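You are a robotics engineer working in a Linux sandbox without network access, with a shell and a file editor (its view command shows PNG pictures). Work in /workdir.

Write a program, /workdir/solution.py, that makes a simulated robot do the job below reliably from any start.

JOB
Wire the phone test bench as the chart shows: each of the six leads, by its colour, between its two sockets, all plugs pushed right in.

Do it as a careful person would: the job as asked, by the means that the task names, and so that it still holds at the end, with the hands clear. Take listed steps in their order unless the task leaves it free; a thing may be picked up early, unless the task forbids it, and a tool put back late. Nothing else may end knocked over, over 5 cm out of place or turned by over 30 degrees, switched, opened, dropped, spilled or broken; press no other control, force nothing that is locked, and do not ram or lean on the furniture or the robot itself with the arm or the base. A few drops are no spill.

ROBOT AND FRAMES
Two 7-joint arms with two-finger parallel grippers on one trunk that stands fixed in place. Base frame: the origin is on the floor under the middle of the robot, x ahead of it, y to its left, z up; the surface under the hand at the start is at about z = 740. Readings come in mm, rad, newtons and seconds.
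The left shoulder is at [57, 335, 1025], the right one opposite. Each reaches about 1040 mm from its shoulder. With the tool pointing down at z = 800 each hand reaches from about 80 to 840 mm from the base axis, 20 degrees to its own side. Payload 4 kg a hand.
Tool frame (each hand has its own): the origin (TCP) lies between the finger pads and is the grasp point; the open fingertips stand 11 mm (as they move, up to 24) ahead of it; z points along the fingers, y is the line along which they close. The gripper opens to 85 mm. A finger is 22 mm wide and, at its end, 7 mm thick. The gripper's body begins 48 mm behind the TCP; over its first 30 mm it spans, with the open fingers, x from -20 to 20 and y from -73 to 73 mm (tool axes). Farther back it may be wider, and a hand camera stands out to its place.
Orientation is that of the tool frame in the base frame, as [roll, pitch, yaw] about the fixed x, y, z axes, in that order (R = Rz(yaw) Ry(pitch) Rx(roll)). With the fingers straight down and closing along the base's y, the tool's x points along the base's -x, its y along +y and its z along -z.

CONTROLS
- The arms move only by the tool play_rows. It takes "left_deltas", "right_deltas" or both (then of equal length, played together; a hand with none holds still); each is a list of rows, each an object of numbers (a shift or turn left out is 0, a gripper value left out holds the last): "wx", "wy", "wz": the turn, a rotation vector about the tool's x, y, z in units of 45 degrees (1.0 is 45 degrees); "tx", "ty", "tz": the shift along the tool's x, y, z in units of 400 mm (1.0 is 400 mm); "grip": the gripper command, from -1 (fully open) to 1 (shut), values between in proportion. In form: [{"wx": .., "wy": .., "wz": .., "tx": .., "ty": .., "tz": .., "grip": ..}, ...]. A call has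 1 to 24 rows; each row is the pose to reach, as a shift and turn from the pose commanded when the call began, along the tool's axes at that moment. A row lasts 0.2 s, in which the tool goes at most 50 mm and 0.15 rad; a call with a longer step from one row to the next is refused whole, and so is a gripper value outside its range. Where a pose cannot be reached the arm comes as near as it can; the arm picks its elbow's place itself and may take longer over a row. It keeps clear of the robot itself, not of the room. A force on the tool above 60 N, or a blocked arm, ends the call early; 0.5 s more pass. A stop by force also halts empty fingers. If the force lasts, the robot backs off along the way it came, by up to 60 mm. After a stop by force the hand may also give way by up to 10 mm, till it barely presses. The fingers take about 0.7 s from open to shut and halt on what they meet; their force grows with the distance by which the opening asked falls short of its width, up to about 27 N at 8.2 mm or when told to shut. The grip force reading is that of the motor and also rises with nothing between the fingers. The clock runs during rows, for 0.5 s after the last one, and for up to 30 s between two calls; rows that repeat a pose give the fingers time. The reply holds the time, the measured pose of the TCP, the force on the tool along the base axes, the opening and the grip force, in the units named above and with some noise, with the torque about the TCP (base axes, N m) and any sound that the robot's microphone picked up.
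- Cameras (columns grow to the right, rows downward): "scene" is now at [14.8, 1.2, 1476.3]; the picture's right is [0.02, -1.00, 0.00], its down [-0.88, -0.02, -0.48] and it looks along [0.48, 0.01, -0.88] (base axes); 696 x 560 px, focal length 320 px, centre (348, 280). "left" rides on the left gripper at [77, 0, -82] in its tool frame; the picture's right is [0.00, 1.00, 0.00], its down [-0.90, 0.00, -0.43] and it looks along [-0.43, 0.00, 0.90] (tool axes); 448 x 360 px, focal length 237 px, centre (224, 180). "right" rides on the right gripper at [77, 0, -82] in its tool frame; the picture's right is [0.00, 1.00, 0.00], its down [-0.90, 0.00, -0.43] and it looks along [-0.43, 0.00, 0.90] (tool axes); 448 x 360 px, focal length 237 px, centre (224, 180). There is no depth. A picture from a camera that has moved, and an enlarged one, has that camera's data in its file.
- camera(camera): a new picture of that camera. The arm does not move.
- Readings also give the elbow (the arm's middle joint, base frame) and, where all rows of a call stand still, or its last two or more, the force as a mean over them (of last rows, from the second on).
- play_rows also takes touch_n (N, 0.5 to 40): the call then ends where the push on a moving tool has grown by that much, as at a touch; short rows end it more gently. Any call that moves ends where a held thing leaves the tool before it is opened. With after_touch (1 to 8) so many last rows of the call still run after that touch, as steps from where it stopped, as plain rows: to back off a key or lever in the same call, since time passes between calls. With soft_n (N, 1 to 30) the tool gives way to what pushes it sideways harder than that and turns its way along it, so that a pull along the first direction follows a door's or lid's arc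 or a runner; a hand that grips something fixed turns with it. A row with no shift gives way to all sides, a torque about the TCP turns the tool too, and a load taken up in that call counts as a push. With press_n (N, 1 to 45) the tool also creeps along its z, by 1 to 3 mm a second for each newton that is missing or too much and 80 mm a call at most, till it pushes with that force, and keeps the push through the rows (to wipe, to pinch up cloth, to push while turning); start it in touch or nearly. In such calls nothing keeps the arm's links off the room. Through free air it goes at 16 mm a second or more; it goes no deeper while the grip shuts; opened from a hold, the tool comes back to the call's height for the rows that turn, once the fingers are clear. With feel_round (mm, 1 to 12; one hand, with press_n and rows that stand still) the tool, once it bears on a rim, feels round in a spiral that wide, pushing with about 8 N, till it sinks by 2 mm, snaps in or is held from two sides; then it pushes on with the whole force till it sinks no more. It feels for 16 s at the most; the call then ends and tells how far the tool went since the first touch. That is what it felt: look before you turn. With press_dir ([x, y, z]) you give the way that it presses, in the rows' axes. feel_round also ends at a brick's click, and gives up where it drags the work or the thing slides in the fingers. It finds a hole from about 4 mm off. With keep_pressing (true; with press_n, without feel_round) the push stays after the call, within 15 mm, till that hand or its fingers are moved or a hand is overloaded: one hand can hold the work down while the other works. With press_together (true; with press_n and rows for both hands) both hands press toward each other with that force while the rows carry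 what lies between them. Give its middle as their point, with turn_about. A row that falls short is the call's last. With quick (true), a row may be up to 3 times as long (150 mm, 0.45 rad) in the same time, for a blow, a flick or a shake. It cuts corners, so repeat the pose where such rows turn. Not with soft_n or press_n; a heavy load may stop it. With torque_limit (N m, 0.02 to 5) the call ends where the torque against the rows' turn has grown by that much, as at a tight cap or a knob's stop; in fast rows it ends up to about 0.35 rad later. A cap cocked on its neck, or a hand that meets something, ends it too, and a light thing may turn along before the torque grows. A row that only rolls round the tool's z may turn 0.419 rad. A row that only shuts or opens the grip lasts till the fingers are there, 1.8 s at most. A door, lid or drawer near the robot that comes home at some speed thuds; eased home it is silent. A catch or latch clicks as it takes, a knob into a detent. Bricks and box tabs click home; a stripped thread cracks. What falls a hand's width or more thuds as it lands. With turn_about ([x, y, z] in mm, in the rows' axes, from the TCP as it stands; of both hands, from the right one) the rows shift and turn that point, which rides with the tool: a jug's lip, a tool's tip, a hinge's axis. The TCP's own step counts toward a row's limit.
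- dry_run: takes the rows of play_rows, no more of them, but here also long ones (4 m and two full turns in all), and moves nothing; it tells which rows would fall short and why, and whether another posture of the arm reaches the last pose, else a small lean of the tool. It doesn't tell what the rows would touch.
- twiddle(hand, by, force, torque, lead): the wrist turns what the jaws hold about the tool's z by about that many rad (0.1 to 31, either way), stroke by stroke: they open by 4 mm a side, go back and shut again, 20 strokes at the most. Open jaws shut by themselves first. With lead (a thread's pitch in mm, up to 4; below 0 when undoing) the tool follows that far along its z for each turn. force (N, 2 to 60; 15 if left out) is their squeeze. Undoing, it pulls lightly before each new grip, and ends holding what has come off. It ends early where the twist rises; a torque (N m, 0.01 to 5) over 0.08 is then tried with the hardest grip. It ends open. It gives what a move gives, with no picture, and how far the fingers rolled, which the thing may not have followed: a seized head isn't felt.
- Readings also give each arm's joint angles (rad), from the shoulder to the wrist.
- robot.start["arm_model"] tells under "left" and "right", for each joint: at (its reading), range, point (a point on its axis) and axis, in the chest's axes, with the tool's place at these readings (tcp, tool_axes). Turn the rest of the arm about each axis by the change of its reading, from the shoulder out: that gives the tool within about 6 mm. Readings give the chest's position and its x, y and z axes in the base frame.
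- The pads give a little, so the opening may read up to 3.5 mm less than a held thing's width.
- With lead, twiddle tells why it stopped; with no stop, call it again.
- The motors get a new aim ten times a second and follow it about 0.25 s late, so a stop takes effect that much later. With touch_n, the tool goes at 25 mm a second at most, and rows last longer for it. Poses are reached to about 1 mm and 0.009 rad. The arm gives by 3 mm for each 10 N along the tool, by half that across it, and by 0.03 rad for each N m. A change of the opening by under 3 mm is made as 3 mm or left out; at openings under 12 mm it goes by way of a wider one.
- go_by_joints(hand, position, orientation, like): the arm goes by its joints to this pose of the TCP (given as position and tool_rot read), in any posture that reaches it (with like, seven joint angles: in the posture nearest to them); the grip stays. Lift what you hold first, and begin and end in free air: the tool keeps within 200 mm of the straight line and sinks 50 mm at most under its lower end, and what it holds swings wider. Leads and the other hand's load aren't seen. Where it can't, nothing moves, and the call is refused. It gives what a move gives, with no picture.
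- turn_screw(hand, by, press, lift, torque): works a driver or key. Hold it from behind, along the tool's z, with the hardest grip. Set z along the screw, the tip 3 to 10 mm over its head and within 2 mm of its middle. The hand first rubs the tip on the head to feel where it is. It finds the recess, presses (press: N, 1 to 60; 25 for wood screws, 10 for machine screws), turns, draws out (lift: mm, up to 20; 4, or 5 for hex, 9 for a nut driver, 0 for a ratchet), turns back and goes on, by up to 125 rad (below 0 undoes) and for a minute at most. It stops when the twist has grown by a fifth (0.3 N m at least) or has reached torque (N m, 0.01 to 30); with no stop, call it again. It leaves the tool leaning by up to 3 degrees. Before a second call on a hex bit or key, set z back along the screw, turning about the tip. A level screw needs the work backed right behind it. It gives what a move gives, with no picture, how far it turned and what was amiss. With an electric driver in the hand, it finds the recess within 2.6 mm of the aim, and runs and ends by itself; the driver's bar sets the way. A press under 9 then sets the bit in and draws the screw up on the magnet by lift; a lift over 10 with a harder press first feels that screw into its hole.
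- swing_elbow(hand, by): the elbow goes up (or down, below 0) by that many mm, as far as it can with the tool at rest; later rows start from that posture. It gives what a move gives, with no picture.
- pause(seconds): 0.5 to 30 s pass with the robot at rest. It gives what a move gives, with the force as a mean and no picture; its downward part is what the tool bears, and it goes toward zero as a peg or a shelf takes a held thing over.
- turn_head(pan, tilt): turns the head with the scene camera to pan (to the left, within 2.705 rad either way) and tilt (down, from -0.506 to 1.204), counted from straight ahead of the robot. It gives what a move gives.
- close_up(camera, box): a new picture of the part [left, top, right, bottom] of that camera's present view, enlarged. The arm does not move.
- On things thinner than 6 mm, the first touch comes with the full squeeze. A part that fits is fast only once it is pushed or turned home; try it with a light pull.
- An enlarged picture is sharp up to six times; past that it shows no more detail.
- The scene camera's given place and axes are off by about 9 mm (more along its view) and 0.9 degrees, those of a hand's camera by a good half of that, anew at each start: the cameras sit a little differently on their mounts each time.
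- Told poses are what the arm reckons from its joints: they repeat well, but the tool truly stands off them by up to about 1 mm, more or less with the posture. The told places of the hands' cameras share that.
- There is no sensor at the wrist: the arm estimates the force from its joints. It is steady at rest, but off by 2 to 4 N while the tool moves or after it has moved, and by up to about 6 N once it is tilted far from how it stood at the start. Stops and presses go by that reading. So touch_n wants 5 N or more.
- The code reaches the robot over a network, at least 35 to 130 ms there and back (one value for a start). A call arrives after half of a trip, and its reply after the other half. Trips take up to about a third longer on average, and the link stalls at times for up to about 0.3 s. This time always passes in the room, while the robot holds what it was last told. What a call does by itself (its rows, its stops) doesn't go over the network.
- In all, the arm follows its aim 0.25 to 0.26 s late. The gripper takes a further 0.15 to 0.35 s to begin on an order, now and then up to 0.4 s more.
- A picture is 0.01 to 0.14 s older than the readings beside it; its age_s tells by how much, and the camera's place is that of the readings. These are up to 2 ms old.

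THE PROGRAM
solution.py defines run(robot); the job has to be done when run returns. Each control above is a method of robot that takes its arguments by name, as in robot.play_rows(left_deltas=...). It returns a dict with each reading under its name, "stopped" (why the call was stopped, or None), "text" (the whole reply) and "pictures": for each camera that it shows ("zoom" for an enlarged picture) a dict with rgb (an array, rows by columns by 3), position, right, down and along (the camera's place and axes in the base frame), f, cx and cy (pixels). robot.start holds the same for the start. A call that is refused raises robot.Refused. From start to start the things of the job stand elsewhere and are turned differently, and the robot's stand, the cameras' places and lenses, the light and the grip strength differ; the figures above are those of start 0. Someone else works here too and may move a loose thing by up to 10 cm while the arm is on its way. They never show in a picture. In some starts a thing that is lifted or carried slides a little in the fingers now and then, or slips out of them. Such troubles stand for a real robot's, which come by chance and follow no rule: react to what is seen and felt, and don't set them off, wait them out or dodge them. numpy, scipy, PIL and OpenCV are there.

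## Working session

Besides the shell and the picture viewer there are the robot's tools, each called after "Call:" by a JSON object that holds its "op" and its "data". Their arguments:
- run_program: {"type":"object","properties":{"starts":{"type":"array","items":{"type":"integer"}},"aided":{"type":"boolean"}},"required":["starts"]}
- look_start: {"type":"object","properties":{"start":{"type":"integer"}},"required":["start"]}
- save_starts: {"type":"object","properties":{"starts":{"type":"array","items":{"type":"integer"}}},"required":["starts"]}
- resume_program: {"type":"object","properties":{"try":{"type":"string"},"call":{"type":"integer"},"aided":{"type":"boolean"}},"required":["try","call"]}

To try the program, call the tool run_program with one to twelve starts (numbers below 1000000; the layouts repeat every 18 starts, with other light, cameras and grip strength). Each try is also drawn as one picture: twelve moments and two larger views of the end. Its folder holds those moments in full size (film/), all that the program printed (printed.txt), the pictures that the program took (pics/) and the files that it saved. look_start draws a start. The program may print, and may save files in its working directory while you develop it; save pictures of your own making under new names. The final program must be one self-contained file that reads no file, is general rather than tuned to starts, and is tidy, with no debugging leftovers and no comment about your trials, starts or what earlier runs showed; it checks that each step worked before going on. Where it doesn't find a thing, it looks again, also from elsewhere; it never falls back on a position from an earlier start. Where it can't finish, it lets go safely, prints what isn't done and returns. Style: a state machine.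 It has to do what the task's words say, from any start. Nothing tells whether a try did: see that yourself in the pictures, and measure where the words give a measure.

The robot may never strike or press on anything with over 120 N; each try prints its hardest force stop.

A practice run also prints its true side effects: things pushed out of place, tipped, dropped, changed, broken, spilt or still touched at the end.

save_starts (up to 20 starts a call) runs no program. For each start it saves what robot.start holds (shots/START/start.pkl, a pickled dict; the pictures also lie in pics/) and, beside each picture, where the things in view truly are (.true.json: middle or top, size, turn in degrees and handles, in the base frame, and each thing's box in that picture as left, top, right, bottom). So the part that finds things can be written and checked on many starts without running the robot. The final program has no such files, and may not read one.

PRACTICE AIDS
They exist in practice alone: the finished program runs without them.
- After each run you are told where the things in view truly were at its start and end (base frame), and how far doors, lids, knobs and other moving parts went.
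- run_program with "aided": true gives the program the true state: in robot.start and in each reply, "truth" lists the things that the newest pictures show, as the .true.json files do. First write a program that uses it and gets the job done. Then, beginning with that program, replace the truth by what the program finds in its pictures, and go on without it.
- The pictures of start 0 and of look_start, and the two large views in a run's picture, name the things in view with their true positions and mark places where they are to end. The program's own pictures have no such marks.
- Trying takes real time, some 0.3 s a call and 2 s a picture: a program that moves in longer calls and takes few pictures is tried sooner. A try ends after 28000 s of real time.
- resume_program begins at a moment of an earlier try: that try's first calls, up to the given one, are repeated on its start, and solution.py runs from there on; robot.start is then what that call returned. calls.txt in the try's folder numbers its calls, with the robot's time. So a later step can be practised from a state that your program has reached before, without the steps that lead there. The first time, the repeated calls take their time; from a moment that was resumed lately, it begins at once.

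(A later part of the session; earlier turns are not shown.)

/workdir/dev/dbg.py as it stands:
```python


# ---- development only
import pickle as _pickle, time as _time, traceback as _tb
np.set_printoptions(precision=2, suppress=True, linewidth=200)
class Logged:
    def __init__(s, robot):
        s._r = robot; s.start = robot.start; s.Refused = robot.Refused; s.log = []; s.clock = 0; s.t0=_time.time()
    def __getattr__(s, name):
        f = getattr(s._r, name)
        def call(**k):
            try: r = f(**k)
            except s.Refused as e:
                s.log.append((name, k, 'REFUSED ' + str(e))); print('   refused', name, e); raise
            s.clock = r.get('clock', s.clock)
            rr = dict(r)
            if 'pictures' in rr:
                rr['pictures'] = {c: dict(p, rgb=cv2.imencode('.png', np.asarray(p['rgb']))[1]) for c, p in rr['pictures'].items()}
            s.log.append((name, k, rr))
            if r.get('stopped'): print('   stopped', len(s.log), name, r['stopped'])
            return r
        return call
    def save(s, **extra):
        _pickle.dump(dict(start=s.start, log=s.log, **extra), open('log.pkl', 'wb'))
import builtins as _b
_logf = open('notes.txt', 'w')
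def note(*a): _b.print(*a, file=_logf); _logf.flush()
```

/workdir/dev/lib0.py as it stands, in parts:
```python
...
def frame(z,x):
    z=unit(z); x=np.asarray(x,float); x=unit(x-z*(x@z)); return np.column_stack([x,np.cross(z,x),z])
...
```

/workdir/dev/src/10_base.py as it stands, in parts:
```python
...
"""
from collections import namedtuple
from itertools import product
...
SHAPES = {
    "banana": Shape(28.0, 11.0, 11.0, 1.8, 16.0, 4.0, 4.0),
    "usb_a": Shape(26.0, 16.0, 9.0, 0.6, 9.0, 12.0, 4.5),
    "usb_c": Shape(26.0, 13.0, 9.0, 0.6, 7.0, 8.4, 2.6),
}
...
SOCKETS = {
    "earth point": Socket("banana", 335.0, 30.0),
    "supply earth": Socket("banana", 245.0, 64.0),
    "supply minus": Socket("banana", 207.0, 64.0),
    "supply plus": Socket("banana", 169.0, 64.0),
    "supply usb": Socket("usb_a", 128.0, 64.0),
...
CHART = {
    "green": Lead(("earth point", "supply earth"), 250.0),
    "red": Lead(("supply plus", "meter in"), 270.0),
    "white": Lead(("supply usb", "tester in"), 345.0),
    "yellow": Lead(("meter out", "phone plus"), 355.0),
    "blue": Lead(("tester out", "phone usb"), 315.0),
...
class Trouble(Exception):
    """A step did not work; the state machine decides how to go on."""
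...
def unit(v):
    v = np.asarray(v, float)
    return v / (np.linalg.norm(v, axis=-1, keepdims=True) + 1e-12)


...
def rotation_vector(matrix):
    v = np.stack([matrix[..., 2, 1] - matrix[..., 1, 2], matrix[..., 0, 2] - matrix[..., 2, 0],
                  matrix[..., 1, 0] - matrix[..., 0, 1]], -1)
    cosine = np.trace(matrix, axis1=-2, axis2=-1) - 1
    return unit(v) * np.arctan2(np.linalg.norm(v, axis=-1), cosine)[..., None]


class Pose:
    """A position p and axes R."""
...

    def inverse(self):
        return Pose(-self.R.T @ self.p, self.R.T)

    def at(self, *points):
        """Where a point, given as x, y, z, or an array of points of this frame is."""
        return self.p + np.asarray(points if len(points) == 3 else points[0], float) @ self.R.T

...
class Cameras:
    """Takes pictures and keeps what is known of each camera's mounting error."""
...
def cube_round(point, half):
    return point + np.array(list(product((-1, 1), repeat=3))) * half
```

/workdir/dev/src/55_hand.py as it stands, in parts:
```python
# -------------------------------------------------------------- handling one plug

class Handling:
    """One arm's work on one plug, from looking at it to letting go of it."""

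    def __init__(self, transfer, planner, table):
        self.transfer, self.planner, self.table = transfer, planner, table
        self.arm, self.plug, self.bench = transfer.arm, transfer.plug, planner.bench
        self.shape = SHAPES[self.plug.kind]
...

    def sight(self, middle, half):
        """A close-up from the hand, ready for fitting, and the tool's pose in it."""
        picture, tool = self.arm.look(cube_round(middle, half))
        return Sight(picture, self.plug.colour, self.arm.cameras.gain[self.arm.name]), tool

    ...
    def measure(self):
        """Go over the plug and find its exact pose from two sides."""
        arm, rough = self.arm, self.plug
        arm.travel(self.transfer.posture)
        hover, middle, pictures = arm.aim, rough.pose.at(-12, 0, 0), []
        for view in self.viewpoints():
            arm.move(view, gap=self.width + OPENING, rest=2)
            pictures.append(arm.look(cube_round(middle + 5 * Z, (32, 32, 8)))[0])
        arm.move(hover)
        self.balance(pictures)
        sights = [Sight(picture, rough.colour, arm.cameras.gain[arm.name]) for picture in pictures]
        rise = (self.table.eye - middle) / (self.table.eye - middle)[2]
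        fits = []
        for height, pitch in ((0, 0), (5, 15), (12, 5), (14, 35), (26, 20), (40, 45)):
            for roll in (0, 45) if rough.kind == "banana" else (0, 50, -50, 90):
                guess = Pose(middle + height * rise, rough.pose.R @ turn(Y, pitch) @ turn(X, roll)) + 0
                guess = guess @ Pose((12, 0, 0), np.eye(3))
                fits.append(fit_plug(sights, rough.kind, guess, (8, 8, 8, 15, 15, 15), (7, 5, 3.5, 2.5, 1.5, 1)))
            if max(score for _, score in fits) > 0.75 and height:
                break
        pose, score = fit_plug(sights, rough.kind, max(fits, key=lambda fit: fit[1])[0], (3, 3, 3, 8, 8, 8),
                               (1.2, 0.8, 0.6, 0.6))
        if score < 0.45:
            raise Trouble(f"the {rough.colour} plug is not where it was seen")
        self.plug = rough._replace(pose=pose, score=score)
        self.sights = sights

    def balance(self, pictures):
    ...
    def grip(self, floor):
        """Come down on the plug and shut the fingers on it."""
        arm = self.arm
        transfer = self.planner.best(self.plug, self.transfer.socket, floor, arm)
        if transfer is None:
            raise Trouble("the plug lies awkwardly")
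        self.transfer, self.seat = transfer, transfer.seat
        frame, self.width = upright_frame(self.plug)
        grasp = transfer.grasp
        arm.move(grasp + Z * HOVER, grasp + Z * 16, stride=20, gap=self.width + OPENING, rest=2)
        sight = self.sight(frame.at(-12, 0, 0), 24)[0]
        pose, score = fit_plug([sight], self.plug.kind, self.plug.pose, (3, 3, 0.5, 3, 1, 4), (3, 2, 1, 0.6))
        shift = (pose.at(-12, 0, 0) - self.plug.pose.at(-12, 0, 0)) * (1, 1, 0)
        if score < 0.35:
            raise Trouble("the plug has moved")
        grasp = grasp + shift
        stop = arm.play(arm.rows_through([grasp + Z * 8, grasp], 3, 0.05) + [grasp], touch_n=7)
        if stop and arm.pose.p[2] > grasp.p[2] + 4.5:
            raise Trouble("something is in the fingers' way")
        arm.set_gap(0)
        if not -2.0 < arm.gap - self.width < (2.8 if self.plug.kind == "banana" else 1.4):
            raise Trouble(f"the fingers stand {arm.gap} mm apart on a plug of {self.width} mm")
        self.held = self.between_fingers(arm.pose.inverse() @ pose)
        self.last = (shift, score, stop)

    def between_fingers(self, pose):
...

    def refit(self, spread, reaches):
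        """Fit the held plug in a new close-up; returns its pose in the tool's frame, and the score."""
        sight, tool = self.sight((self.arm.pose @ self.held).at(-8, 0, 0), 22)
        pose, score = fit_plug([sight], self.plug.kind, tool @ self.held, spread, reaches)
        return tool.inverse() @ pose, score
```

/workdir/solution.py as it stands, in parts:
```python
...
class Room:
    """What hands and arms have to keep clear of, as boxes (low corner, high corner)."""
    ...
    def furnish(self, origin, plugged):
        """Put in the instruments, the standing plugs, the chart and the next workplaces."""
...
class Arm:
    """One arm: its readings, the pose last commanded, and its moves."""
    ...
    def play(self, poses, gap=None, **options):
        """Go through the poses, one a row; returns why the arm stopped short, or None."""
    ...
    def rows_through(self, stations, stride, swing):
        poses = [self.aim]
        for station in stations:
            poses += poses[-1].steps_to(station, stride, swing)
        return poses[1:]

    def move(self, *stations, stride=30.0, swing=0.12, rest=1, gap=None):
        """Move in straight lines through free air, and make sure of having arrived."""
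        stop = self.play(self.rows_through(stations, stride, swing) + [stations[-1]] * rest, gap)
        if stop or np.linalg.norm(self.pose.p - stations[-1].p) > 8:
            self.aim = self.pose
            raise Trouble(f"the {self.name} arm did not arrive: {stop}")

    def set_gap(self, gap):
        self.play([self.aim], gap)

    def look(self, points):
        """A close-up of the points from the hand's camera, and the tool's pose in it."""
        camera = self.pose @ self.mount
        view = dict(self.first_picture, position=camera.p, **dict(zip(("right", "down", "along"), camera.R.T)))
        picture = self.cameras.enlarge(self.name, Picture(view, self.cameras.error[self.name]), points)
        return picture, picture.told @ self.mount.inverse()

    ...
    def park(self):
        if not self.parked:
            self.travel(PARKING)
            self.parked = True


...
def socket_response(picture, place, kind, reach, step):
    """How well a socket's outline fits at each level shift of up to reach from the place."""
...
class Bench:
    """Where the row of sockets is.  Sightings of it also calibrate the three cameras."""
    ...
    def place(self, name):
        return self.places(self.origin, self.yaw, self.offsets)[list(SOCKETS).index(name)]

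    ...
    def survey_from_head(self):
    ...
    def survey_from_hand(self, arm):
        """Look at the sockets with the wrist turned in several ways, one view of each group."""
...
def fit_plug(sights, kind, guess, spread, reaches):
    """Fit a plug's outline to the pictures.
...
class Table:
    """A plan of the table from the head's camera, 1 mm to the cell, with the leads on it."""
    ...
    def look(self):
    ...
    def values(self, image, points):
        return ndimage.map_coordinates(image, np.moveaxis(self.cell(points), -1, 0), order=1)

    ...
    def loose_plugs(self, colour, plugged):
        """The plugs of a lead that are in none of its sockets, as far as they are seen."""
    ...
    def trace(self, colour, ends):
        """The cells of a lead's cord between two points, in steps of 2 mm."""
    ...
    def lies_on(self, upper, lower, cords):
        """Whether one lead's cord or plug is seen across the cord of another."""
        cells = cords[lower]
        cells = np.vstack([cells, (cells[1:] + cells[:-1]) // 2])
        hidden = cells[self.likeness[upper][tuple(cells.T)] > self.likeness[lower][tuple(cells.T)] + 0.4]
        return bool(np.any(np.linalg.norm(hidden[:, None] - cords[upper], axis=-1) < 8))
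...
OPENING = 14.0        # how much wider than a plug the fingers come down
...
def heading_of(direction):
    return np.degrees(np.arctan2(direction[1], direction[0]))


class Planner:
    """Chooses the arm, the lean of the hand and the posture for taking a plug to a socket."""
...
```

View /tmp/a.png

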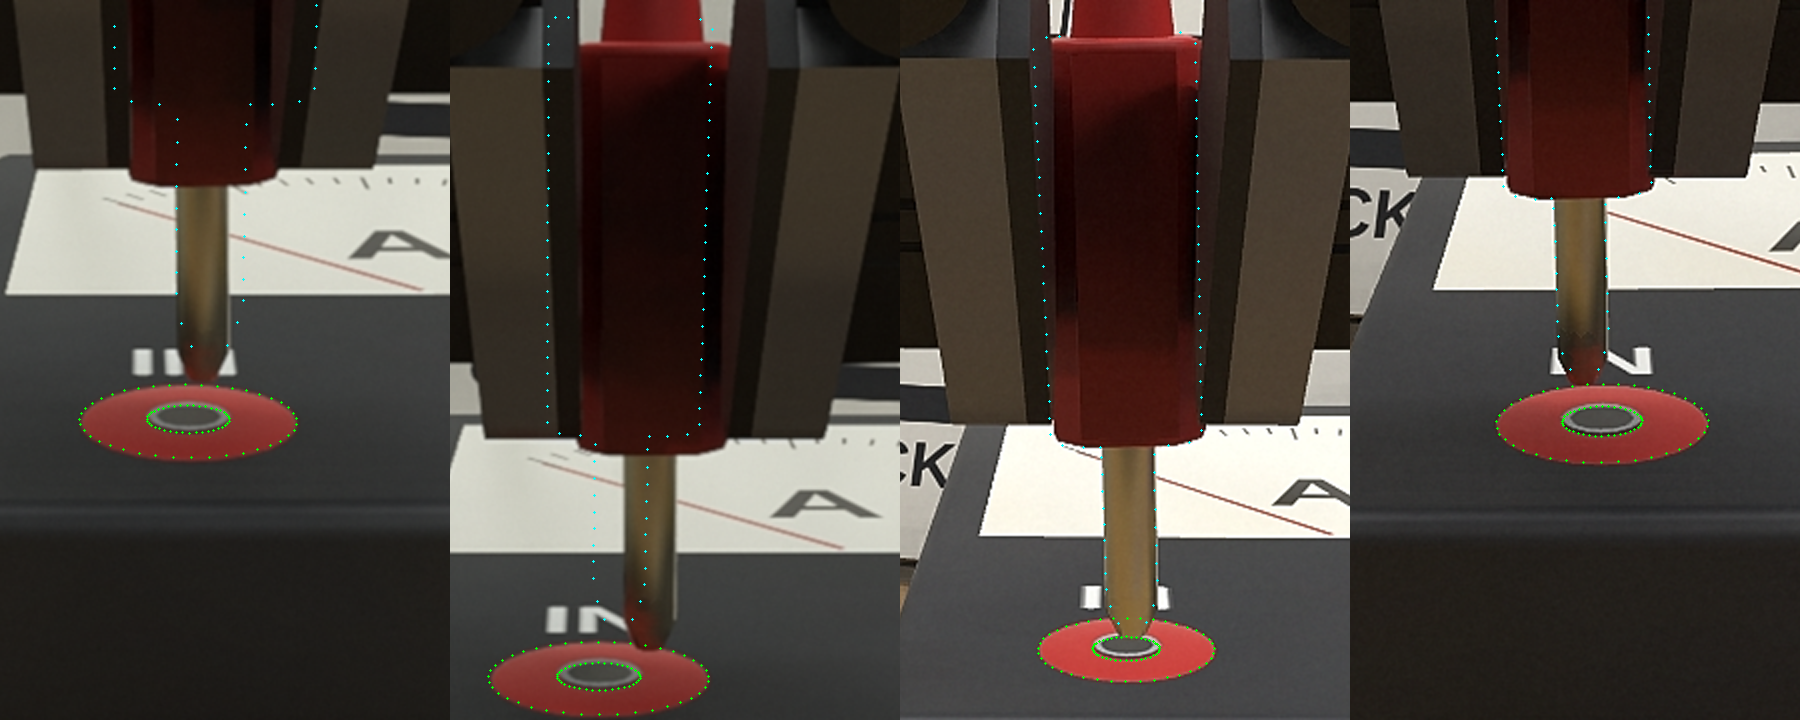

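```bash
cd /workdir/dev; python3 - <<'E'
s=open('src/55_hand.py').read()
s=s.replace('''# -------------------------------------------------------------- handling one plug
''','''# -------------------------------------------------------------- handling one plug

GIVE = 0.15   # how far the arm gives across the tool, in mm for each N; twice that along it
# Where to feel for a hole: along the camera's view, which is less sure, and across it.
POKES = ([(along, 0.0) for along in (0, 1.4, -1.4, 2.8, -2.8)]
         + list(product((0.7, -0.7, 2.1, -2.1), (0.9, -0.9))) + [(4.2, 0.0), (-4.2, 0.0)])

''')
s=s.replace("        self.sights = sights\n","        note('  fine', pose.p, pose.R[:, 0], round(score, 2), 'moved', pose.p - rough.pose.p)  #DBG\n")
s=s.replace("        self.last = (shift, score, stop)\n","        note('  grip', transfer.lean, round(transfer.cost, 1), arm.gap, shift, round(score, 2), stop, self.held.p)  #DBG\n")
s=s[:s.index("    def refit(")]
s+='''    def check_hold(self, also=()):
        """See where the plug sits in the fingers now; returns the picture, which also shows these points."""
        arm, pin = self.arm, self.shape.pin
        if arm.gap < self.width - 3:
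            self.held = None
            raise Trouble(f"the {self.plug.colour} plug slipped out of the fingers")
        points = (arm.pose @ self.held).at([(pin, 0, 0), (-self.shape.length, 0, 0)])
        sight, tool = self.sight(np.vstack([points, *also]), 9)
        pose, score = fit_plug([sight], self.plug.kind, tool @ self.held, (2, 1, 0.3, 1, 0.5, 0.5), (3, 2, 1, 0.6, 0.6))
        note('  hold', rel(self.held, tool.inverse() @ pose), round(score, 2), arm.gap, arm.force)  #DBG
        tip = (tool.inverse() @ pose).at(pin, 0, 0)
        self.held = Pose(tip - pin * self.held.R[:, 0], self.held.R)
        return sight.picture

    def carry(self):
        """Lift the plug and bring it upright in front of its socket."""
        lifted, middle, front = self.transfer.carry
        self.arm.move(lifted, stride=12, rest=2)
        self.check_hold()
        self.arm.move(middle, front, stride=20, swing=0.1, rest=2)
        self.check_hold()

    def tool_for(self, height):
        """The tool's pose that holds the plug this high over its seat."""
        return (self.seat + height * Z) @ self.held.inverse()

    @property
    def height(self):
        return (self.arm.pose @ self.held).p[2] - self.seat.p[2]

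    def line_up(self):
        """Hold the plug over its socket and see both in one picture."""
        self.arm.move(self.tool_for(self.shape.pin + 12), self.tool_for(self.shape.pin + 6), stride=10, rest=2)
        picture = self.check_hold([self.seat.p])
        reach, step = 7, 0.2
        response = socket_response(picture, self.seat.p, self.plug.kind, reach, step)
        seen = self.seat.p + np.r_[np.array(np.unravel_index(response.argmax(), response.shape)) * step - reach, 0]
        ray, towards = seen - picture.pose.p, self.seat.R[:, 2]
        seen = seen + ray * ((self.seat.p - seen) @ towards) / (ray @ towards)
        note('  socket', (seen - self.seat.p) @ self.seat.R, round(response.max(), 2))  #DBG
        if response.max() > 0.45:
            self.seat = Pose(seen, self.seat.R)

    def find_hole(self):
        """Poke lightly about the socket's middle till the tip sinks in."""
        arm, pin, middle = self.arm, self.shape.pin, self.seat
        for along, across in POKES:
            self.seat = Pose(middle.at(0, across, along), middle.R)
            arm.move(self.tool_for(pin + 2.5), stride=4)
            for depth, sunk in ((3.0, 1.0), (5.0, 2.5)):
                arm.move(self.tool_for(pin - depth), stride=1.5, rest=2)
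                note('  poke', along, across, depth, (middle.inverse() @ arm.pose @ self.held).at(pin, 0, 0), arm.force)  #DBG
                if pin - self.height < sunk:
                    break
                self.seat = Pose(np.r_[(arm.pose @ self.held).p[:2], middle.p[2]], middle.R)
            else:
                return
            arm.move(self.tool_for(pin + 2.5), stride=3, rest=0)
        raise Trouble(f"the {self.plug.colour} plug does not enter {self.transfer.socket}")

    def push_home(self, most):
        """Push the plug down with a growing force, allowing for the arm's give."""
        arm = self.arm
        if self.height > 5:
            arm.move(self.tool_for(4), stride=2)
        force = 10
        for _ in range(16):
            before = self.height
            pose = self.tool_for(max(before, -1.0))
            arm.play(arm.rows_through([pose - force * GIVE * (Z + pose.R[2, 2] * pose.R[:, 2])], 1.5, 0.1))
            note('  push', force, round(before, 2), (self.seat.inverse() @ arm.pose @ self.held).p, arm.force)  #DBG
            if before - self.height < 0.4 or self.height < -1:
                if force >= most:
                    break
                force = min(force + 4, most)
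        arm.move(self.tool_for(self.height))

    def gap_under(self):
        """How far the plug is seen to stand out of its socket."""
        sight = self.sight(self.seat.at([(0, 0, 0), (-self.shape.length, 0, 0)]), 10)[0]
        pose, score = fit_plug([sight], self.plug.kind, self.seat, (3, 1, 0.1, 1, 0.5, 1), (3, 2, 1, 0.6, 0.6))
        note('  seated', rel(self.seat, pose), round(score, 2))  #DBG
        return pose.p[2] - self.seat.p[2]

    def let_go(self):
        """Open the fingers and draw the hand back from the socket."""
        arm = self.arm
        arm.set_gap(self.width + 12)
        self.held = None
        self.gap_under()  #DBG
        back = -arm.aim.R[:, 2]
        arm.move(arm.aim + 25 * unit(back * (1, 1, 0)), self.transfer.carry[2] + 25 * back, stride=12)
        self.gap_under()  #DBG
'''
s=s.replace('''    def sight(self, middle, half):
        """A close-up from the hand, ready for fitting, and the tool's pose in it."""
        picture, tool = self.arm.look(cube_round(middle, half))''','''    def sight(self, points, margin):
        """A close-up of the points from the hand, ready for fitting, and the tool's pose in it."""
        picture, tool = self.arm.look(np.vstack([cube_round(point, margin) for point in points]))''')
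s=s.replace("sight = self.sight(frame.at(-12, 0, 0), 24)[0]","sight = self.sight([frame.at(-12, 0, 0)], 24)[0]")
open('src/55_hand.py','w').write(s)
E
cat > src/60_job.py <<'E'
# ---------------------------------------------------------------------- the job

ORDER = ("red", "yellow", "white", "blue", "green", "black")


class Job:
    """The state machine: each state does its step and returns the next state."""

    def __init__(self, robot):
        self.robot, self.room, self.cameras = robot, Room(), Cameras(robot)
        self.arms = [Arm(robot, name, self.room, self.cameras) for name in ("left", "right")]
        self.arms[0].other, self.arms[1].other = self.arms[1], self.arms[0]
        self.bench = Bench(self.cameras)
        self.table = Table(self.cameras, self.bench)
        self.planner = Planner(self.arms, self.room, self.bench)
        self.plugged, self.failures = set(), Counter()
        self.plugs = self.cords = self.handling = None

    def run(self):
        state = self.survey
        while state:
            try:
                state = state()
            except Trouble as trouble:
                print(trouble)
                note('TROUBLE', trouble, len(self.robot.log))  #DBG
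                state = self.recover

    def survey(self):
        for arm in self.arms:
            arm.park()
        self.robot.turn_head(pan=0.0, tilt=0.95)
        self.bench.survey_from_head()
        self.room.furnish(self.bench.origin, self.plugged)
        for arm in self.arms:
            self.bench.survey_from_hand(arm)
            arm.park()
        note('bench', self.bench.origin, self.bench.misfit)  #DBG
        return self.inspect

    def inspect(self):
        for arm in self.arms:
            arm.park()
        self.room.furnish(self.bench.origin, self.plugged)
        self.table.look()
        self.plugs = {colour: self.table.loose_plugs(colour, self.plugged) for colour in CHART}
        self.cords = {}
        for colour, plugs in self.plugs.items():
            ends = [plug.pose.at(-2, 0, 0) for plug in plugs]
            ends += [self.bench.place(name) + 35 * Z for name in CHART[colour].sockets if name in self.plugged]
            if plugs and len(ends) == 2:
                self.cords[colour] = self.table.trace(colour, ends)
        note('plugs', {c: [(p.pose.p - self.bench.origin).round().tolist() + [round(heading_of(p.pose.R[:, 0])), round(p.score, 2)] for p in P] for c, P in self.plugs.items() if P and any(n in self.plugged for n in CHART[c].sockets)})  #DBG
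        return self.choose if len(self.plugged) < len(SOCKETS) else None

    def floor_for(self, plug):
        """How low the fingertips may come beside a plug without catching another lead's cord."""
        half = SHAPES[plug.kind].width / 2 + OPENING / 2 + 9
        zone = plug.pose.at([(x, y, -3) for x in range(-27, -9) for y in np.arange(-half, half)])
        crowded = any(self.table.values(self.table.likeness[colour], zone).clip(0.5, 1).sum() - 0.5 * len(zone) > 4
                      for colour in CHART if colour != plug.colour)
        return self.bench.origin[2] + (4.4 if crowded else 0.8)

    def choose(self):
        def rank(colour):
            begun = any(name in self.plugged for name in CHART[colour].sockets)
            covered = sum(self.table.lies_on(other, colour, self.cords) for other in self.cords
                          if other != colour and colour in self.cords)
            return 3 * self.failures[colour] - 5 * begun + 4 * covered + 0.2 * ORDER.index(colour) + 2 * (colour == "black")

        best, least = None, np.inf
        for colour in sorted((c for c in CHART if self.plugs[c] and self.failures[c] < 3), key=rank):
            if rank(colour) + 1.5 > least:
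                break
            for plug, socket in product(self.plugs[colour], CHART[colour].sockets):
                if socket not in self.plugged and SOCKETS[socket].kind == plug.kind:
                    transfer = self.planner.best(plug, socket, self.floor_for(plug))
                    if transfer:
                        crossed = any((other.pose.p[1] - plug.pose.p[1]) * (SOCKETS[name].y - SOCKETS[socket].y) < 0
                                      for other in self.plugs[colour] for name in CHART[colour].sockets)
                        cost = rank(colour) + 0.5 * transfer.cost + 1.5 * crossed
                        if cost < least:
                            best, least = transfer, cost
        if best is None:
            return None
        note('==', best.plug.colour, best.socket, best.arm.name, best.lean, round(best.cost, 1), best.plug.pose.p - self.bench.origin, round(heading_of(best.plug.pose.R[:, 0])), 'floor', round(self.floor_for(best.plug) - self.bench.origin[2], 1), 'call', len(self.robot.log), self.robot.clock)  #DBG
        self.handling = Handling(best, self.planner, self.table)
        return self.pick

    def pick(self):
        self.handling.measure()
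        self.handling.grip(self.floor_for(self.handling.plug))
        return self.carry

    def carry(self):
        self.handling.carry()
        return self.insert

    def insert(self):
        self.handling.line_up()
        self.handling.find_hole()
        self.handling.push_home(22)
        self.handling.gap_under()
        return self.release

    def release(self):
        self.handling.let_go()
        self.plugged.add(self.handling.transfer.socket)
        return self.inspect

    def recover(self):
        if self.handling is None or sum(self.failures.values()) > 5:
            return None
        handling, arm = self.handling, self.handling.arm
        self.failures[handling.plug.colour] += 1
        if handling.held is not None:
            lifted, middle, front = handling.transfer.carry
            arm.move(front, middle, lifted, handling.transfer.grasp + 3 * Z, stride=20)
            handling.held = None
        arm.set_gap(handling.width + OPENING)
        arm.move(arm.aim + 60 * Z)
        return self.inspect


def run(robot):
    Job(robot).run()
E
sed -i 's/^from collections import namedtuple/from collections import Counter, namedtuple/' src/10_base.py
cat >> dbg.py <<'E'
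def rel(a,b):
    d=a.inverse()@b; return np.r_[d.p,np.degrees(rotation_vector(d.R))]
def print(*a): note('PRINT',*a)
def run(robot):
    robot=Logged(robot); job=None
    try:
        job=Job(robot); job.run(); note('END',len(job.plugged),robot.clock,round(_time.time()-robot.t0))
    except Exception: note(_tb.format_exc())
    finally:
        robot.save(origin=job.bench.origin,error=job.cameras.error,yaw=job.bench.yaw,offsets=job.bench.offsets,gain=job.cameras.gain)
E
cat > build.sh <<'E'
#!/bin/bash
cd /workdir/dev
if [ "$1" = final ]; then cat src/*.py | grep -v '#DBG' > ../solution.py; else cat src/*.py dbg.py $1 > ../solution.py; fi
python3 -m py_compile ../solution.py && echo built
E
chmod +x build.sh; ./build.sh; tail -c 200 src/55_hand.py | cat -A | tail -3
```

```text
built
        back = -arm.aim.R[:, 2]$
        arm.move(arm.aim + 25 * unit(back * (1, 1, 0)), self.transfer.carry[2] + 25 * back, stride=12)$
        self.gap_under()  #DBG$
```

Call:
{"op": "run_program", "data": {"starts": [7,16,15]}}

```text
start 7: the program ran to its end; ended at 118 s after 65 calls; force stops 0; side effects: tb red lead b is still touched; picture: runs/010_start7/film.png
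truly, at the start (base frame, mm): black lead middle [380.0, -36.0, 742.0]; black plug middle [377.0, 284.0, 745.0], turned 0.0 degrees; black plug middle [381.0, -355.0, 745.0], turned -180.0 degrees; green lead middle [444.0, 254.0, 743.0]; green plug middle [459.0, 402.0, 745.0], turned -6.0 degrees; green plug middle [428.0, 105.0, 745.0], turned 174.0 degrees; white lead middle [521.0, -215.0, 742.0]; white plug middle [527.0, -24.0, 744.0], turned 5.0 degrees; white plug middle [492.0, -405.0, 744.0], turned 169.0 degrees; red lead middle [541.0, 298.0, 743.0]; red plug middle [573.0, 454.0, 745.0], turned -12.0 degrees; red plug middle [506.0, 142.0, 745.0], turned 168.0 degrees; blue lead middle [470.0, -88.0, 742.0]; blue plug middle [465.0, 89.0, 744.0], turned 1.0 degrees; blue plug middle [473.0, -264.0, 744.0], turned -179.0 degrees; yellow lead middle [567.0, -54.0, 742.0]
truly, at the end (base frame, mm): black lead middle [380.0, -36.0, 742.0]; black plug middle [377.0, 284.0, 745.0], turned 0.0 degrees; black plug middle [381.0, -355.0, 745.0], turned -180.0 degrees; green lead middle [444.0, 254.0, 743.0]; green plug middle [459.0, 402.0, 745.0], turned -6.0 degrees; green plug middle [428.0, 105.0, 745.0], turned 174.0 degrees; white lead middle [521.0, -215.0, 742.0]; white plug middle [527.0, -24.0, 744.0], turned 5.0 degrees; white plug middle [492.0, -405.0, 744.0], turned 169.0 degrees; red lead middle [561.0, 54.0, 781.0]; red plug middle [499.0, 174.0, 745.0], turned 18.0 degrees; red plug middle [610.0, 39.0, 803.0], turned 89.0 degrees; blue lead middle [470.0, -88.0, 742.0]; blue plug middle [465.0, 89.0, 744.0], turned 1.0 degrees; blue plug middle [473.0, -264.0, 744.0], turned -179.0 degrees; yellow lead middle [567.0, -54.0, 742.0]

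start 16: the program ran to its end; ended at 126 s after 66 calls; force stops 0; side effects: tb red lead a is still touched; picture: runs/010_start16/film.png
truly, at the start (base frame, mm): black lead middle [344.0, -107.0, 742.0]; black plug middle [346.0, 213.0, 745.0], turned -1.0 degrees; black plug middle [339.0, -426.0, 745.0], turned 179.0 degrees; green lead middle [372.0, 227.0, 743.0]; green plug middle [368.0, 377.0, 745.0], turned 1.0 degrees; green plug middle [374.0, 78.0, 745.0], turned -179.0 degrees; white lead middle [387.0, -249.0, 742.0]; white plug middle [392.0, -57.0, 744.0], turned -2.0 degrees; white plug middle [379.0, -441.0, 744.0], turned 178.0 degrees; red lead middle [457.0, 190.0, 743.0]; red plug middle [491.0, 345.0, 745.0], turned -13.0 degrees; red plug middle [420.0, 34.0, 745.0], turned 167.0 degrees; blue lead middle [481.0, -283.0, 742.0]; blue plug middle [435.0, -113.0, 744.0], turned 15.0 degrees; blue plug middle [524.0, -454.0, 744.0], turned -165.0 degrees; yellow lead middle [481.0, -53.0, 742.0]
truly, at the end (base frame, mm): black lead middle [344.0, -107.0, 742.0]; black plug middle [346.0, 213.0, 745.0], turned -1.0 degrees; black plug middle [339.0, -426.0, 745.0], turned 179.0 degrees; green lead middle [372.0, 227.0, 743.0]; green plug middle [368.0, 377.0, 745.0], turned 1.0 degrees; green plug middle [374.0, 78.0, 745.0], turned -179.0 degrees; white lead middle [387.0, -249.0, 742.0]; white plug middle [392.0, -57.0, 744.0], turned -2.0 degrees; white plug middle [379.0, -441.0, 744.0], turned 178.0 degrees; red lead middle [516.0, 137.0, 795.0]; red plug middle [560.0, 119.0, 821.0], turned 91.0 degrees; red plug middle [421.0, 56.0, 746.0], turned 142.0 degrees; blue lead middle [481.0, -283.0,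 742.0]; blue plug middle [435.0, -113.0, 744.0], turned 15.0 degrees; blue plug middle [524.0, -454.0, 744.0], turned -165.0 degrees; yellow lead middle [481.0, -53.0, 742.0]

start 15: the program ran to its end; ended at 128 s after 67 calls; force stops 0; side effects: tb red lead b is still touched; picture: runs/010_start15/film.png
truly, at the start (base frame, mm): black lead middle [340.0, 43.0, 742.0]; black plug middle [331.0, 362.0, 745.0], turned 1.0 degrees; black plug middle [345.0, -277.0, 745.0], turned -179.0 degrees; green lead middle [394.0, 269.0, 743.0]; green plug middle [377.0, 417.0, 745.0], turned 6.0 degrees; green plug middle [410.0, 120.0, 745.0], turned -174.0 degrees; white lead middle [380.0, -150.0, 742.0]; white plug middle [376.0, 42.0, 744.0], turned 1.0 degrees; white plug middle [382.0, -342.0, 744.0], turned -179.0 degrees; red lead middle [462.0, 293.0, 743.0]; red plug middle [462.0, 452.0, 745.0], turned 0.0 degrees; red plug middle [460.0, 133.0, 745.0], turned 180.0 degrees; blue lead middle [458.0, -184.0, 742.0]; blue plug middle [432.0, -9.0, 744.0], turned 8.0 degrees; blue plug middle [481.0, -358.0, 744.0], turned -172.0 degrees; yellow lead middle [510.0, 128.0, 742.0]
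truly, at the end (base frame, mm): black lead middle [340.0, 43.0, 742.0]; black plug middle [331.0, 362.0, 745.0], turned 1.0 degrees; black plug middle [345.0, -277.0, 745.0], turned -179.0 degrees; green lead middle [394.0, 269.0, 743.0]; green plug middle [377.0, 417.0, 745.0], turned 6.0 degrees; green plug middle [410.0, 120.0, 745.0], turned -174.0 degrees; white lead middle [380.0, -150.0, 742.0]; white plug middle [376.0, 42.0, 744.0], turned 1.0 degrees; white plug middle [382.0, -342.0, 744.0], turned -179.0 degrees; red lead middle [497.0, 110.0, 785.0]; red plug middle [433.0, 230.0, 745.0], turned 20.0 degrees; red plug middle [560.0, 89.0, 803.0], turned 64.0 degrees; blue lead middle [458.0, -184.0, 742.0]; blue plug middle [432.0, -9.0, 744.0], turned 8.0 degrees; blue plug middle [481.0, -358.0, 744.0], turned -172.0 degrees; yellow lead middle [510.0, 128.0, 742.0]
```

```bash
cd /workdir/runs; cat 010_start7/notes.txt; tail -n 12 010_start16/notes.txt | cut -c1-200
```

```text
bench [610.04  -0.26 738.97] 0.598951111083345
plugs {}
== red meter in left 45 1.3 [-106.11  131.31    5.5 ] -100 floor 0.8 call 43 78.6
  fine [504.17 131.42 745.03] [-0.21 -0.98  0.  ] 0.74 moved [0.23 0.38 0.55]
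  grip 45 1.3 10.8 [-0.47 -0.64 -0.  ] 0.91 None [ 5.36 -0.   33.37]
  hold [ 0.1   0.38 -0.    0.14 -0.    0.09] 0.56 10.8 [ 1.7 -0.1 -0.4]
  hold [-0.09 -1.05 -0.01  0.2  -0.02  0.31] 0.48 11.2 [ 1.8 -1.3 -1.9]
  hold [-0.02 -0.15 -0.01  0.14 -0.01  0.23] 0.47 11.2 [ 3.1 -2.1 -0.1]
  socket [ 0.75 -0.55  0.  ] 0.9
  poke 0 0.0 3.0 [ 2.39 -0.08 -0.48] [ 1.1 -0.6  1.4]
  poke 0 0.0 5.0 [ 3.47 -0.23 -0.63] [ 1.6 -0.6  4.3]
Traceback (most recent call last):
  File "solution.py", line 1395, in run
    job=Job(robot); job.run(); note('END',len(job.plugged),robot.clock,round(_time.time()-robot.t0))
                    ~~~~~~~^^
  File "solution.py", line 1258, in run
    state = state()
  File "solution.py", line 1337, in insert
    self.handling.push_home(22)
    ~~~~~~~~~~~~~~~~~~~~~~~^^^^
  File "solution.py", line 1212, in push_home
    arm.play(arm.rows_through([pose - force * GIVE * (Z + pose.R[2, 2] * pose.R[:, 2])], 1.5, 0.1))
                               ~~~~~^~~~~~~~~~~~~~~~~~~~~~~~~~~~~~~~~~~~~~~~~~~~~~~~~~
TypeError: unsupported operand type(s) for -: 'Pose' and 'float'

    job=Job(robot); job.run(); note('END',len(job.plugged),robot.clock,round(_time.time()-robot.t0))
                    ~~~~~~~^^
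  File "solution.py", line 1258, in run
    state = state()
  File "solution.py", line 1337, in insert
    self.handling.push_home(22)
    ~~~~~~~~~~~~~~~~~~~~~~~^^^^
  File "solution.py", line 1212, in push_home
    arm.play(arm.rows_through([pose - force * GIVE * (Z + pose.R[2, 2] * pose.R[:, 2])], 1.5, 0.1))
                               ~~~~~^~~~~~~~~~~~~~~~~~~~~~~~~~~~~~~~~~~~~~~~~~~~~~~~~~
TypeError: unsupported operand type(s) for -: 'Pose' and 'float'
```

```bash
cd /workdir/dev; python3 - <<'E'
s=open('src/10_base.py').read()
s=s.replace('''    def inverse(self):''','''    def __sub__(self, shift):
        return Pose(self.p - shift, self.R)

    def inverse(self):''')
open('src/10_base.py','w').write(s)
E
./build.sh
```

```text
built
```

Call:
{"op": "run_program", "data": {"starts": [7,16]}}

```text
start 7: the program ran to its end; ended at 1136 s after 700 calls; force stops 0; side effects: none; picture: runs/011_start7/film.png
truly, at the start (base frame, mm): black lead middle [380.0, -36.0, 742.0]; black plug middle [377.0, 284.0, 745.0], turned 0.0 degrees; black plug middle [381.0, -355.0, 745.0], turned -180.0 degrees; green lead middle [444.0, 254.0, 743.0]; green plug middle [459.0, 402.0, 745.0], turned -6.0 degrees; green plug middle [428.0, 105.0, 745.0], turned 174.0 degrees; white lead middle [521.0, -215.0, 742.0]; white plug middle [527.0, -24.0, 744.0], turned 5.0 degrees; white plug middle [492.0, -405.0, 744.0], turned 169.0 degrees; red lead middle [541.0, 298.0, 743.0]; red plug middle [573.0, 454.0, 745.0], turned -12.0 degrees; red plug middle [506.0, 142.0, 745.0], turned 168.0 degrees; blue lead middle [470.0, -88.0, 742.0]; blue plug middle [465.0, 89.0, 744.0], turned 1.0 degrees; blue plug middle [473.0, -264.0, 744.0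], turned -179.0 degrees; yellow lead middle [567.0, -54.0, 742.0]
truly, at the end (base frame, mm): black lead middle [575.0, 0.0, 835.0]; black plug middle [610.0, 207.0, 821.0], turned 98.0 degrees; black plug middle [610.0, -265.0, 791.0], turned 57.0 degrees; green lead middle [575.0, 297.0, 832.0]; green plug middle [610.0, 335.0, 786.0], turned 117.0 degrees; green plug middle [610.0, 245.0, 820.0], turned 86.0 degrees; white lead middle [504.0, -221.0, 742.0]; white plug middle [523.0, -30.0, 744.0], turned -8.0 degrees; white plug middle [484.0, -407.0, 745.0], turned -165.0 degrees; red lead middle [577.0, 123.0, 844.0]; red plug middle [610.0, 169.0, 821.0], turned 99.0 degrees; red plug middle [610.0, 39.0, 802.0], turned 81.0 degrees; blue lead middle [487.0, -76.0, 742.0]; blue plug middle [468.0, 89.0, 744.0], turned -18.0 degrees; blue plug middle [475.0, -248.0, 744.0], turned 172.0 degrees; yellow lead middle [579.0, -101.0, 818.0]

start 16: the program ran to its end; ended at 1023 s after 642 calls; force stops 0; side effects: none; picture: runs/011_start16/film.png
truly, at the start (base frame, mm): black lead middle [344.0, -107.0, 742.0]; black plug middle [346.0, 213.0, 745.0], turned -1.0 degrees; black plug middle [339.0, -426.0, 745.0], turned 179.0 degrees; green lead middle [372.0, 227.0, 743.0]; green plug middle [368.0, 377.0, 745.0], turned 1.0 degrees; green plug middle [374.0, 78.0, 745.0], turned -179.0 degrees; white lead middle [387.0, -249.0, 742.0]; white plug middle [392.0, -57.0, 744.0], turned -2.0 degrees; white plug middle [379.0, -441.0, 744.0], turned 178.0 degrees; red lead middle [457.0, 190.0, 743.0]; red plug middle [491.0, 345.0, 745.0], turned -13.0 degrees; red plug middle [420.0, 34.0, 745.0], turned 167.0 degrees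; blue lead middle [481.0, -283.0, 742.0]; blue plug middle [435.0, -113.0, 744.0], turned 15.0 degrees; blue plug middle [524.0, -454.0, 744.0], turned -165.0 degrees; yellow lead middle [481.0, -53.0, 742.0]
truly, at the end (base frame, mm): black lead middle [531.0, -44.0, 817.0]; black plug middle [560.0, 157.0, 821.0], turned 1.0 degrees; black plug middle [560.0, -315.0, 791.0], turned 59.0 degrees; green lead middle [525.0, 238.0, 838.0]; green plug middle [560.0, 285.0, 786.0], turned 119.0 degrees; green plug middle [561.0, 195.0, 821.0], turned 96.0 degrees; white lead middle [495.0, -95.0, 767.0]; white plug middle [492.0, 42.0, 744.0], turned -73.0 degrees; white plug middle [559.0, -145.0, 790.0], turned 89.0 degrees; red lead middle [552.0, 13.0, 848.0]; red plug middle [560.0, 119.0, 821.0], turned 97.0 degrees; red plug middle [560.0, -10.0, 803.0], turned 86.0 degrees; blue lead middle [489.0, -368.0, 791.0]; blue plug middle [480.0, -247.0, 744.0], turned -36.0 degrees; blue plug middle [559.0, -371.0, 792.0], turned 88.0 degrees; yellow lead middle [547.0, -201.0, 814.0]
```

```bash
cd /workdir/runs; head -n 50 011_start7/notes.txt | cut -c1-150; echo ...; grep -E "^(==|TROUBLE|END|plugs \{')|seated" 011_start7/notes.txt | cut -c1-170 | tail -n +9
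```

```text
bench [610.22  -0.29 739.43] 0.5255977318816784
plugs {}
== red meter in left 45 1.2 [-106.11  131.31    5.5 ] -100 floor 0.8 call 43 78.7
  fine [504.47 131.7  744.18] [-0.21 -0.98  0.01] 0.83 moved [ 0.35  0.69 -0.75]
  grip 45 1.4 11.2 [-0.82 -0.51  0.  ] 0.92 None [ 5.11  0.   34.16]
  hold [ 0.39 -0.07 -0.   -0.18  0.   -0.26] 0.59 11.2 [ 1.8 -0.6  0. ]
  hold [-0.11 -0.31 -0.01  0.06 -0.   -0.01] 0.23 11.2 [ 2.1 -1.  -2.7]
  hold [ 0.39 -0.02 -0.01  0.03 -0.   -0.05] 0.18 11.2 [ 2.  -0.5 -0.6]
  socket [ 0.69 -0.76 -0.  ] 0.9
  poke 0 0.0 3.0 [ 2.44  0.01 -0.48] [ 3.1 -1.3  1.5]
  poke 0 0.0 5.0 [ 3.74 -0.29 -0.98] [ 3.4 -0.9  1.9]
  push 10 6.36 [-6.14  0.1  -0.17] [0.6 1.  4. ]
  push 14 6.14 [-5.94  0.1  -0.17] [-0.1  1.4  5.5]
  push 18 5.94 [-5.86  0.1  -0.1 ] [-0.8  1.6  6.9]
  push 22 5.86 [-5.5   0.2  -0.16] [-1.4  2.   8.3]
  seated [ 1.65 -0.2   0.    0.03  0.    0.18] 0.39
  seated [ 1.7   0.27 -0.   -0.04 -0.03 -0.05] 0.72
  seated [ 1.47  0.4  -0.   -0.06 -0.01 -0.21] 0.73
plugs {'red': [[-115.0, 187.0, 6.0, 110, 0.96]]}
== red supply plus left 45 1.6 [-115.47  187.27    5.5 ] 110 floor 0.8 call 80 136.5
  fine [495.2  189.05 744.55] [-0.33  0.94 -0.  ] 0.79 moved [ 0.44  2.08 -0.38]
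  grip 45 1.6 11.2 [-0.26  0.22 -0.  ] 0.92 None [ 4.88  0.   34.02]
  hold [-0.21  0.03 -0.02 -0.22 -0.   -0.32] 0.6 11.2 [ 1.6 -0.3  0. ]
  hold [ 0.09 -0.06 -0.02 -0.2   0.   -0.35] 0.38 11.2 [ 1.7 -1.7 -1.3]
  hold [ 0.12  0.03  0.   -0.06 -0.02 -0.12] 0.27 11.2 [ 1.9 -1.   0.2]
  socket [ 0.37 -0.57 -0.  ] 0.93
  poke 0 0.0 3.0 [ 2.22 -0.09 -1.03] [4.3 0.1 2.7]
  poke 0 0.0 5.0 [ 4.19  0.15 -1.61] [ 3.  -0.1  2.7]
  push 10 6.26 [-6.11  0.1   0.1 ] [-0.2 -0.9  3.2]
  push 14 6.11 [-5.91  0.1   0.1 ] [-1.  -0.7  4.6]
  push 18 5.91 [-5.56 -0.2   0.25] [-1.7 -0.6  5.7]
  push 22 5.56 [-5.16 -0.2   0.25] [-3.6 -0.4  7.4]
  seated [ 1.4   0.03 -0.   -0.   -0.   -0.03] 0.22
  seated [ 1.49 -0.28  0.    0.03  0.    0.49] 0.6
  seated [ 1.23  0.03  0.   -0.    0.    0.55] 0.72
plugs {}
== yellow phone plus left 30 2.9 [ -48.64 -269.18    5.5 ] -90 floor 0.8 call 118 198.8
  fine [ 561.7  -269.04  745.11] [-0.02 -1.   -0.  ] 0.89 moved [0.12 0.43 0.18]
  grip 30 3.0 11.2 [-0.28 -0.87  0.  ] 0.94 None [10.31  0.   30.77]
  hold [ 0.08  0.01 -0.01 -0.08 -0.01 -0.04] 0.5 11.2 [ 1.6 -1.1  0.3]
  hold [-0.01 -0.31 -0.01  0.02 -0.   -0.09] 0.3 11.2 [ 0.7 -0.3 -1.1]
  hold [ 0.03  0.02 -0.    0.08  0.    0.05] 0.34 11.2 [ 1.3  0.1 -1.2]
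  socket [ 0.55 -0.7  -0.  ] 0.2
  poke 0 0.0 3.0 [ 2.05 -0.71 -0.11] [3.9 0.9 3.1]
  poke 0 0.0 5.0 [ 3.71 -0.87 -0.2 ] [4.2 1.  3.4]
  push 10 6.93 [-6.89 -0.12  0.1 ] [1.  1.7 3.5]
  push 14 6.89 [-6.89 -0.12  0.1 ] [1.1 1.5 3.3]
  push 18 6.89 [-6.89 -0.12  0.1 ] [0.5 2.1 4.5]
  push 22 6.89 [-6.63 -0.12  0.05] [0.  2.4 5.3]
  seated [-0.36 -0.28 -0.   -0.01 -0.   -0.19] 0.43
...
  seated [ 1.23  0.03  0.   -0.    0.    0.55] 0.72
== yellow phone plus left 30 2.9 [ -48.64 -269.18    5.5 ] -90 floor 0.8 call 118 198.8
  seated [-0.36 -0.28 -0.   -0.01 -0.   -0.19] 0.43
  seated [-0.37 -0.27 -0.   -0.02 -0.03  0.13] 0.7
  seated [ 0.91  0.31 -0.   -0.03 -0.01 -0.22] 0.71
plugs {'yellow': [[-57.0, 26.0, 6.0, 85, 0.9]]}
== white tester in right 45 1.5 [-120.31 -416.64    4.5 ] -100 floor 0.8 call 155 257.6
TROUBLE the white plug does not enter tester in 225
plugs {'yellow': [[-57.0, 26.0, 6.0, 85, 0.9]]}
== blue tester out right 45 1.3 [-145.11  101.16    4.5 ] 90 floor 0.8 call 235 386.9
TROUBLE the blue plug does not enter tester out 305
plugs {'yellow': [[-57.0, 26.0, 6.0, 85, 0.9]]}
== green supply earth left 45 1.3 [-182.95   94.12    5.5 ] -95 floor 0.8 call 316 504.9
  seated [ 0.9   0.4  -0.   -0.07  0.01 -0.18] 0.44
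  seated [ 0.86 -0.13 -0.   -0.02 -0.02  0.  ] 0.76
  seated [ 1.18  0.46 -0.   -0.03 -0.01  0.02] 0.75
plugs {'green': [[-158.0, 304.0, 5.0, 135, 0.92]], 'yellow': [[-57.0, 26.0, 5.0, 85, 0.9]]}
== green earth point left 45 1.9 [-157.6   304.09    5.5 ] 135 floor 0.8 call 355 565.1
  seated [-0.22 -0.27 -0.    0.03  0.    0.11] 0.38
  seated [1.91 0.09 0.   0.02 0.01 0.61] 0.76
  seated [-0.2   0.31  0.   -0.01  0.    0.8 ] 0.68
plugs {'yellow': [[-57.0, 26.0, 5.0, 85, 0.9]]}
== black phone minus right 45 1.4 [-230.76 -365.24    5.5 ] -90 floor 0.8 call 399 634.8
  seated [ 0.72 -0.89  0.    0.07  0.    0.62] 0.36
  seated [ 0.69  0.25 -0.    0.01 -0.01  0.12] 0.51
  seated [ 0.63  0.33 -0.   -0.02 -0.01 -0.3 ] 0.59
plugs {'yellow': [[-55.0, 28.0, 6.0, 75, 0.9]], 'black': [[-235.0, 211.0, 6.0, 95, 0.83]]}
== yellow meter out right 45 1.7 [-55.02  27.53   5.5 ] 75 floor 0.8 call 436 694.1
  seated [ 0.63  0.29 -0.   -0.08  0.   -0.61] 0.35
  seated [ 1.89 -0.1  -0.    0.06 -0.01  0.58] 0.61
  seated [ 1.77  0.06  0.   -0.01  0.    0.58] 0.63
plugs {'black': [[-235.0, 211.0, 6.0, 95, 0.82]]}
== black supply minus left 45 2.0 [-234.98  211.07    5.5 ] 95 floor 0.8 call 474 751.2
  seated [ 0.95  0.43  0.   -0.02  0.01  0.04] 0.38
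  seated [ 1.07 -0.52 -0.    0.05 -0.01  0.51] 0.63
  seated [ 0.57  0.03 -0.   -0.01 -0.01  0.59] 0.73
== white tester in right 45 1.5 [-121.06 -417.84    4.5 ] -90 floor 0.8 call 512 813.3
TROUBLE the white plug does not enter tester in 580
== blue phone usb right 45 1.5 [-137.23 -262.47    4.5 ] -95 floor 0.8 call 590 937.6
TROUBLE the fingers stand 13.3 mm apart on a plug of 9.0 mm 600
== white tester in right 45 1.5 [-121.81 -419.64    4.5 ] -80 floor 0.8 call 607 976.0
TROUBLE the white plug does not enter tester in 675
== blue phone usb right 45 1.5 [-137.23 -262.47    4.5 ] -95 floor 0.8 call 685 1100.6
TROUBLE the plug has moved 693
END 8 1135.6 1996
```

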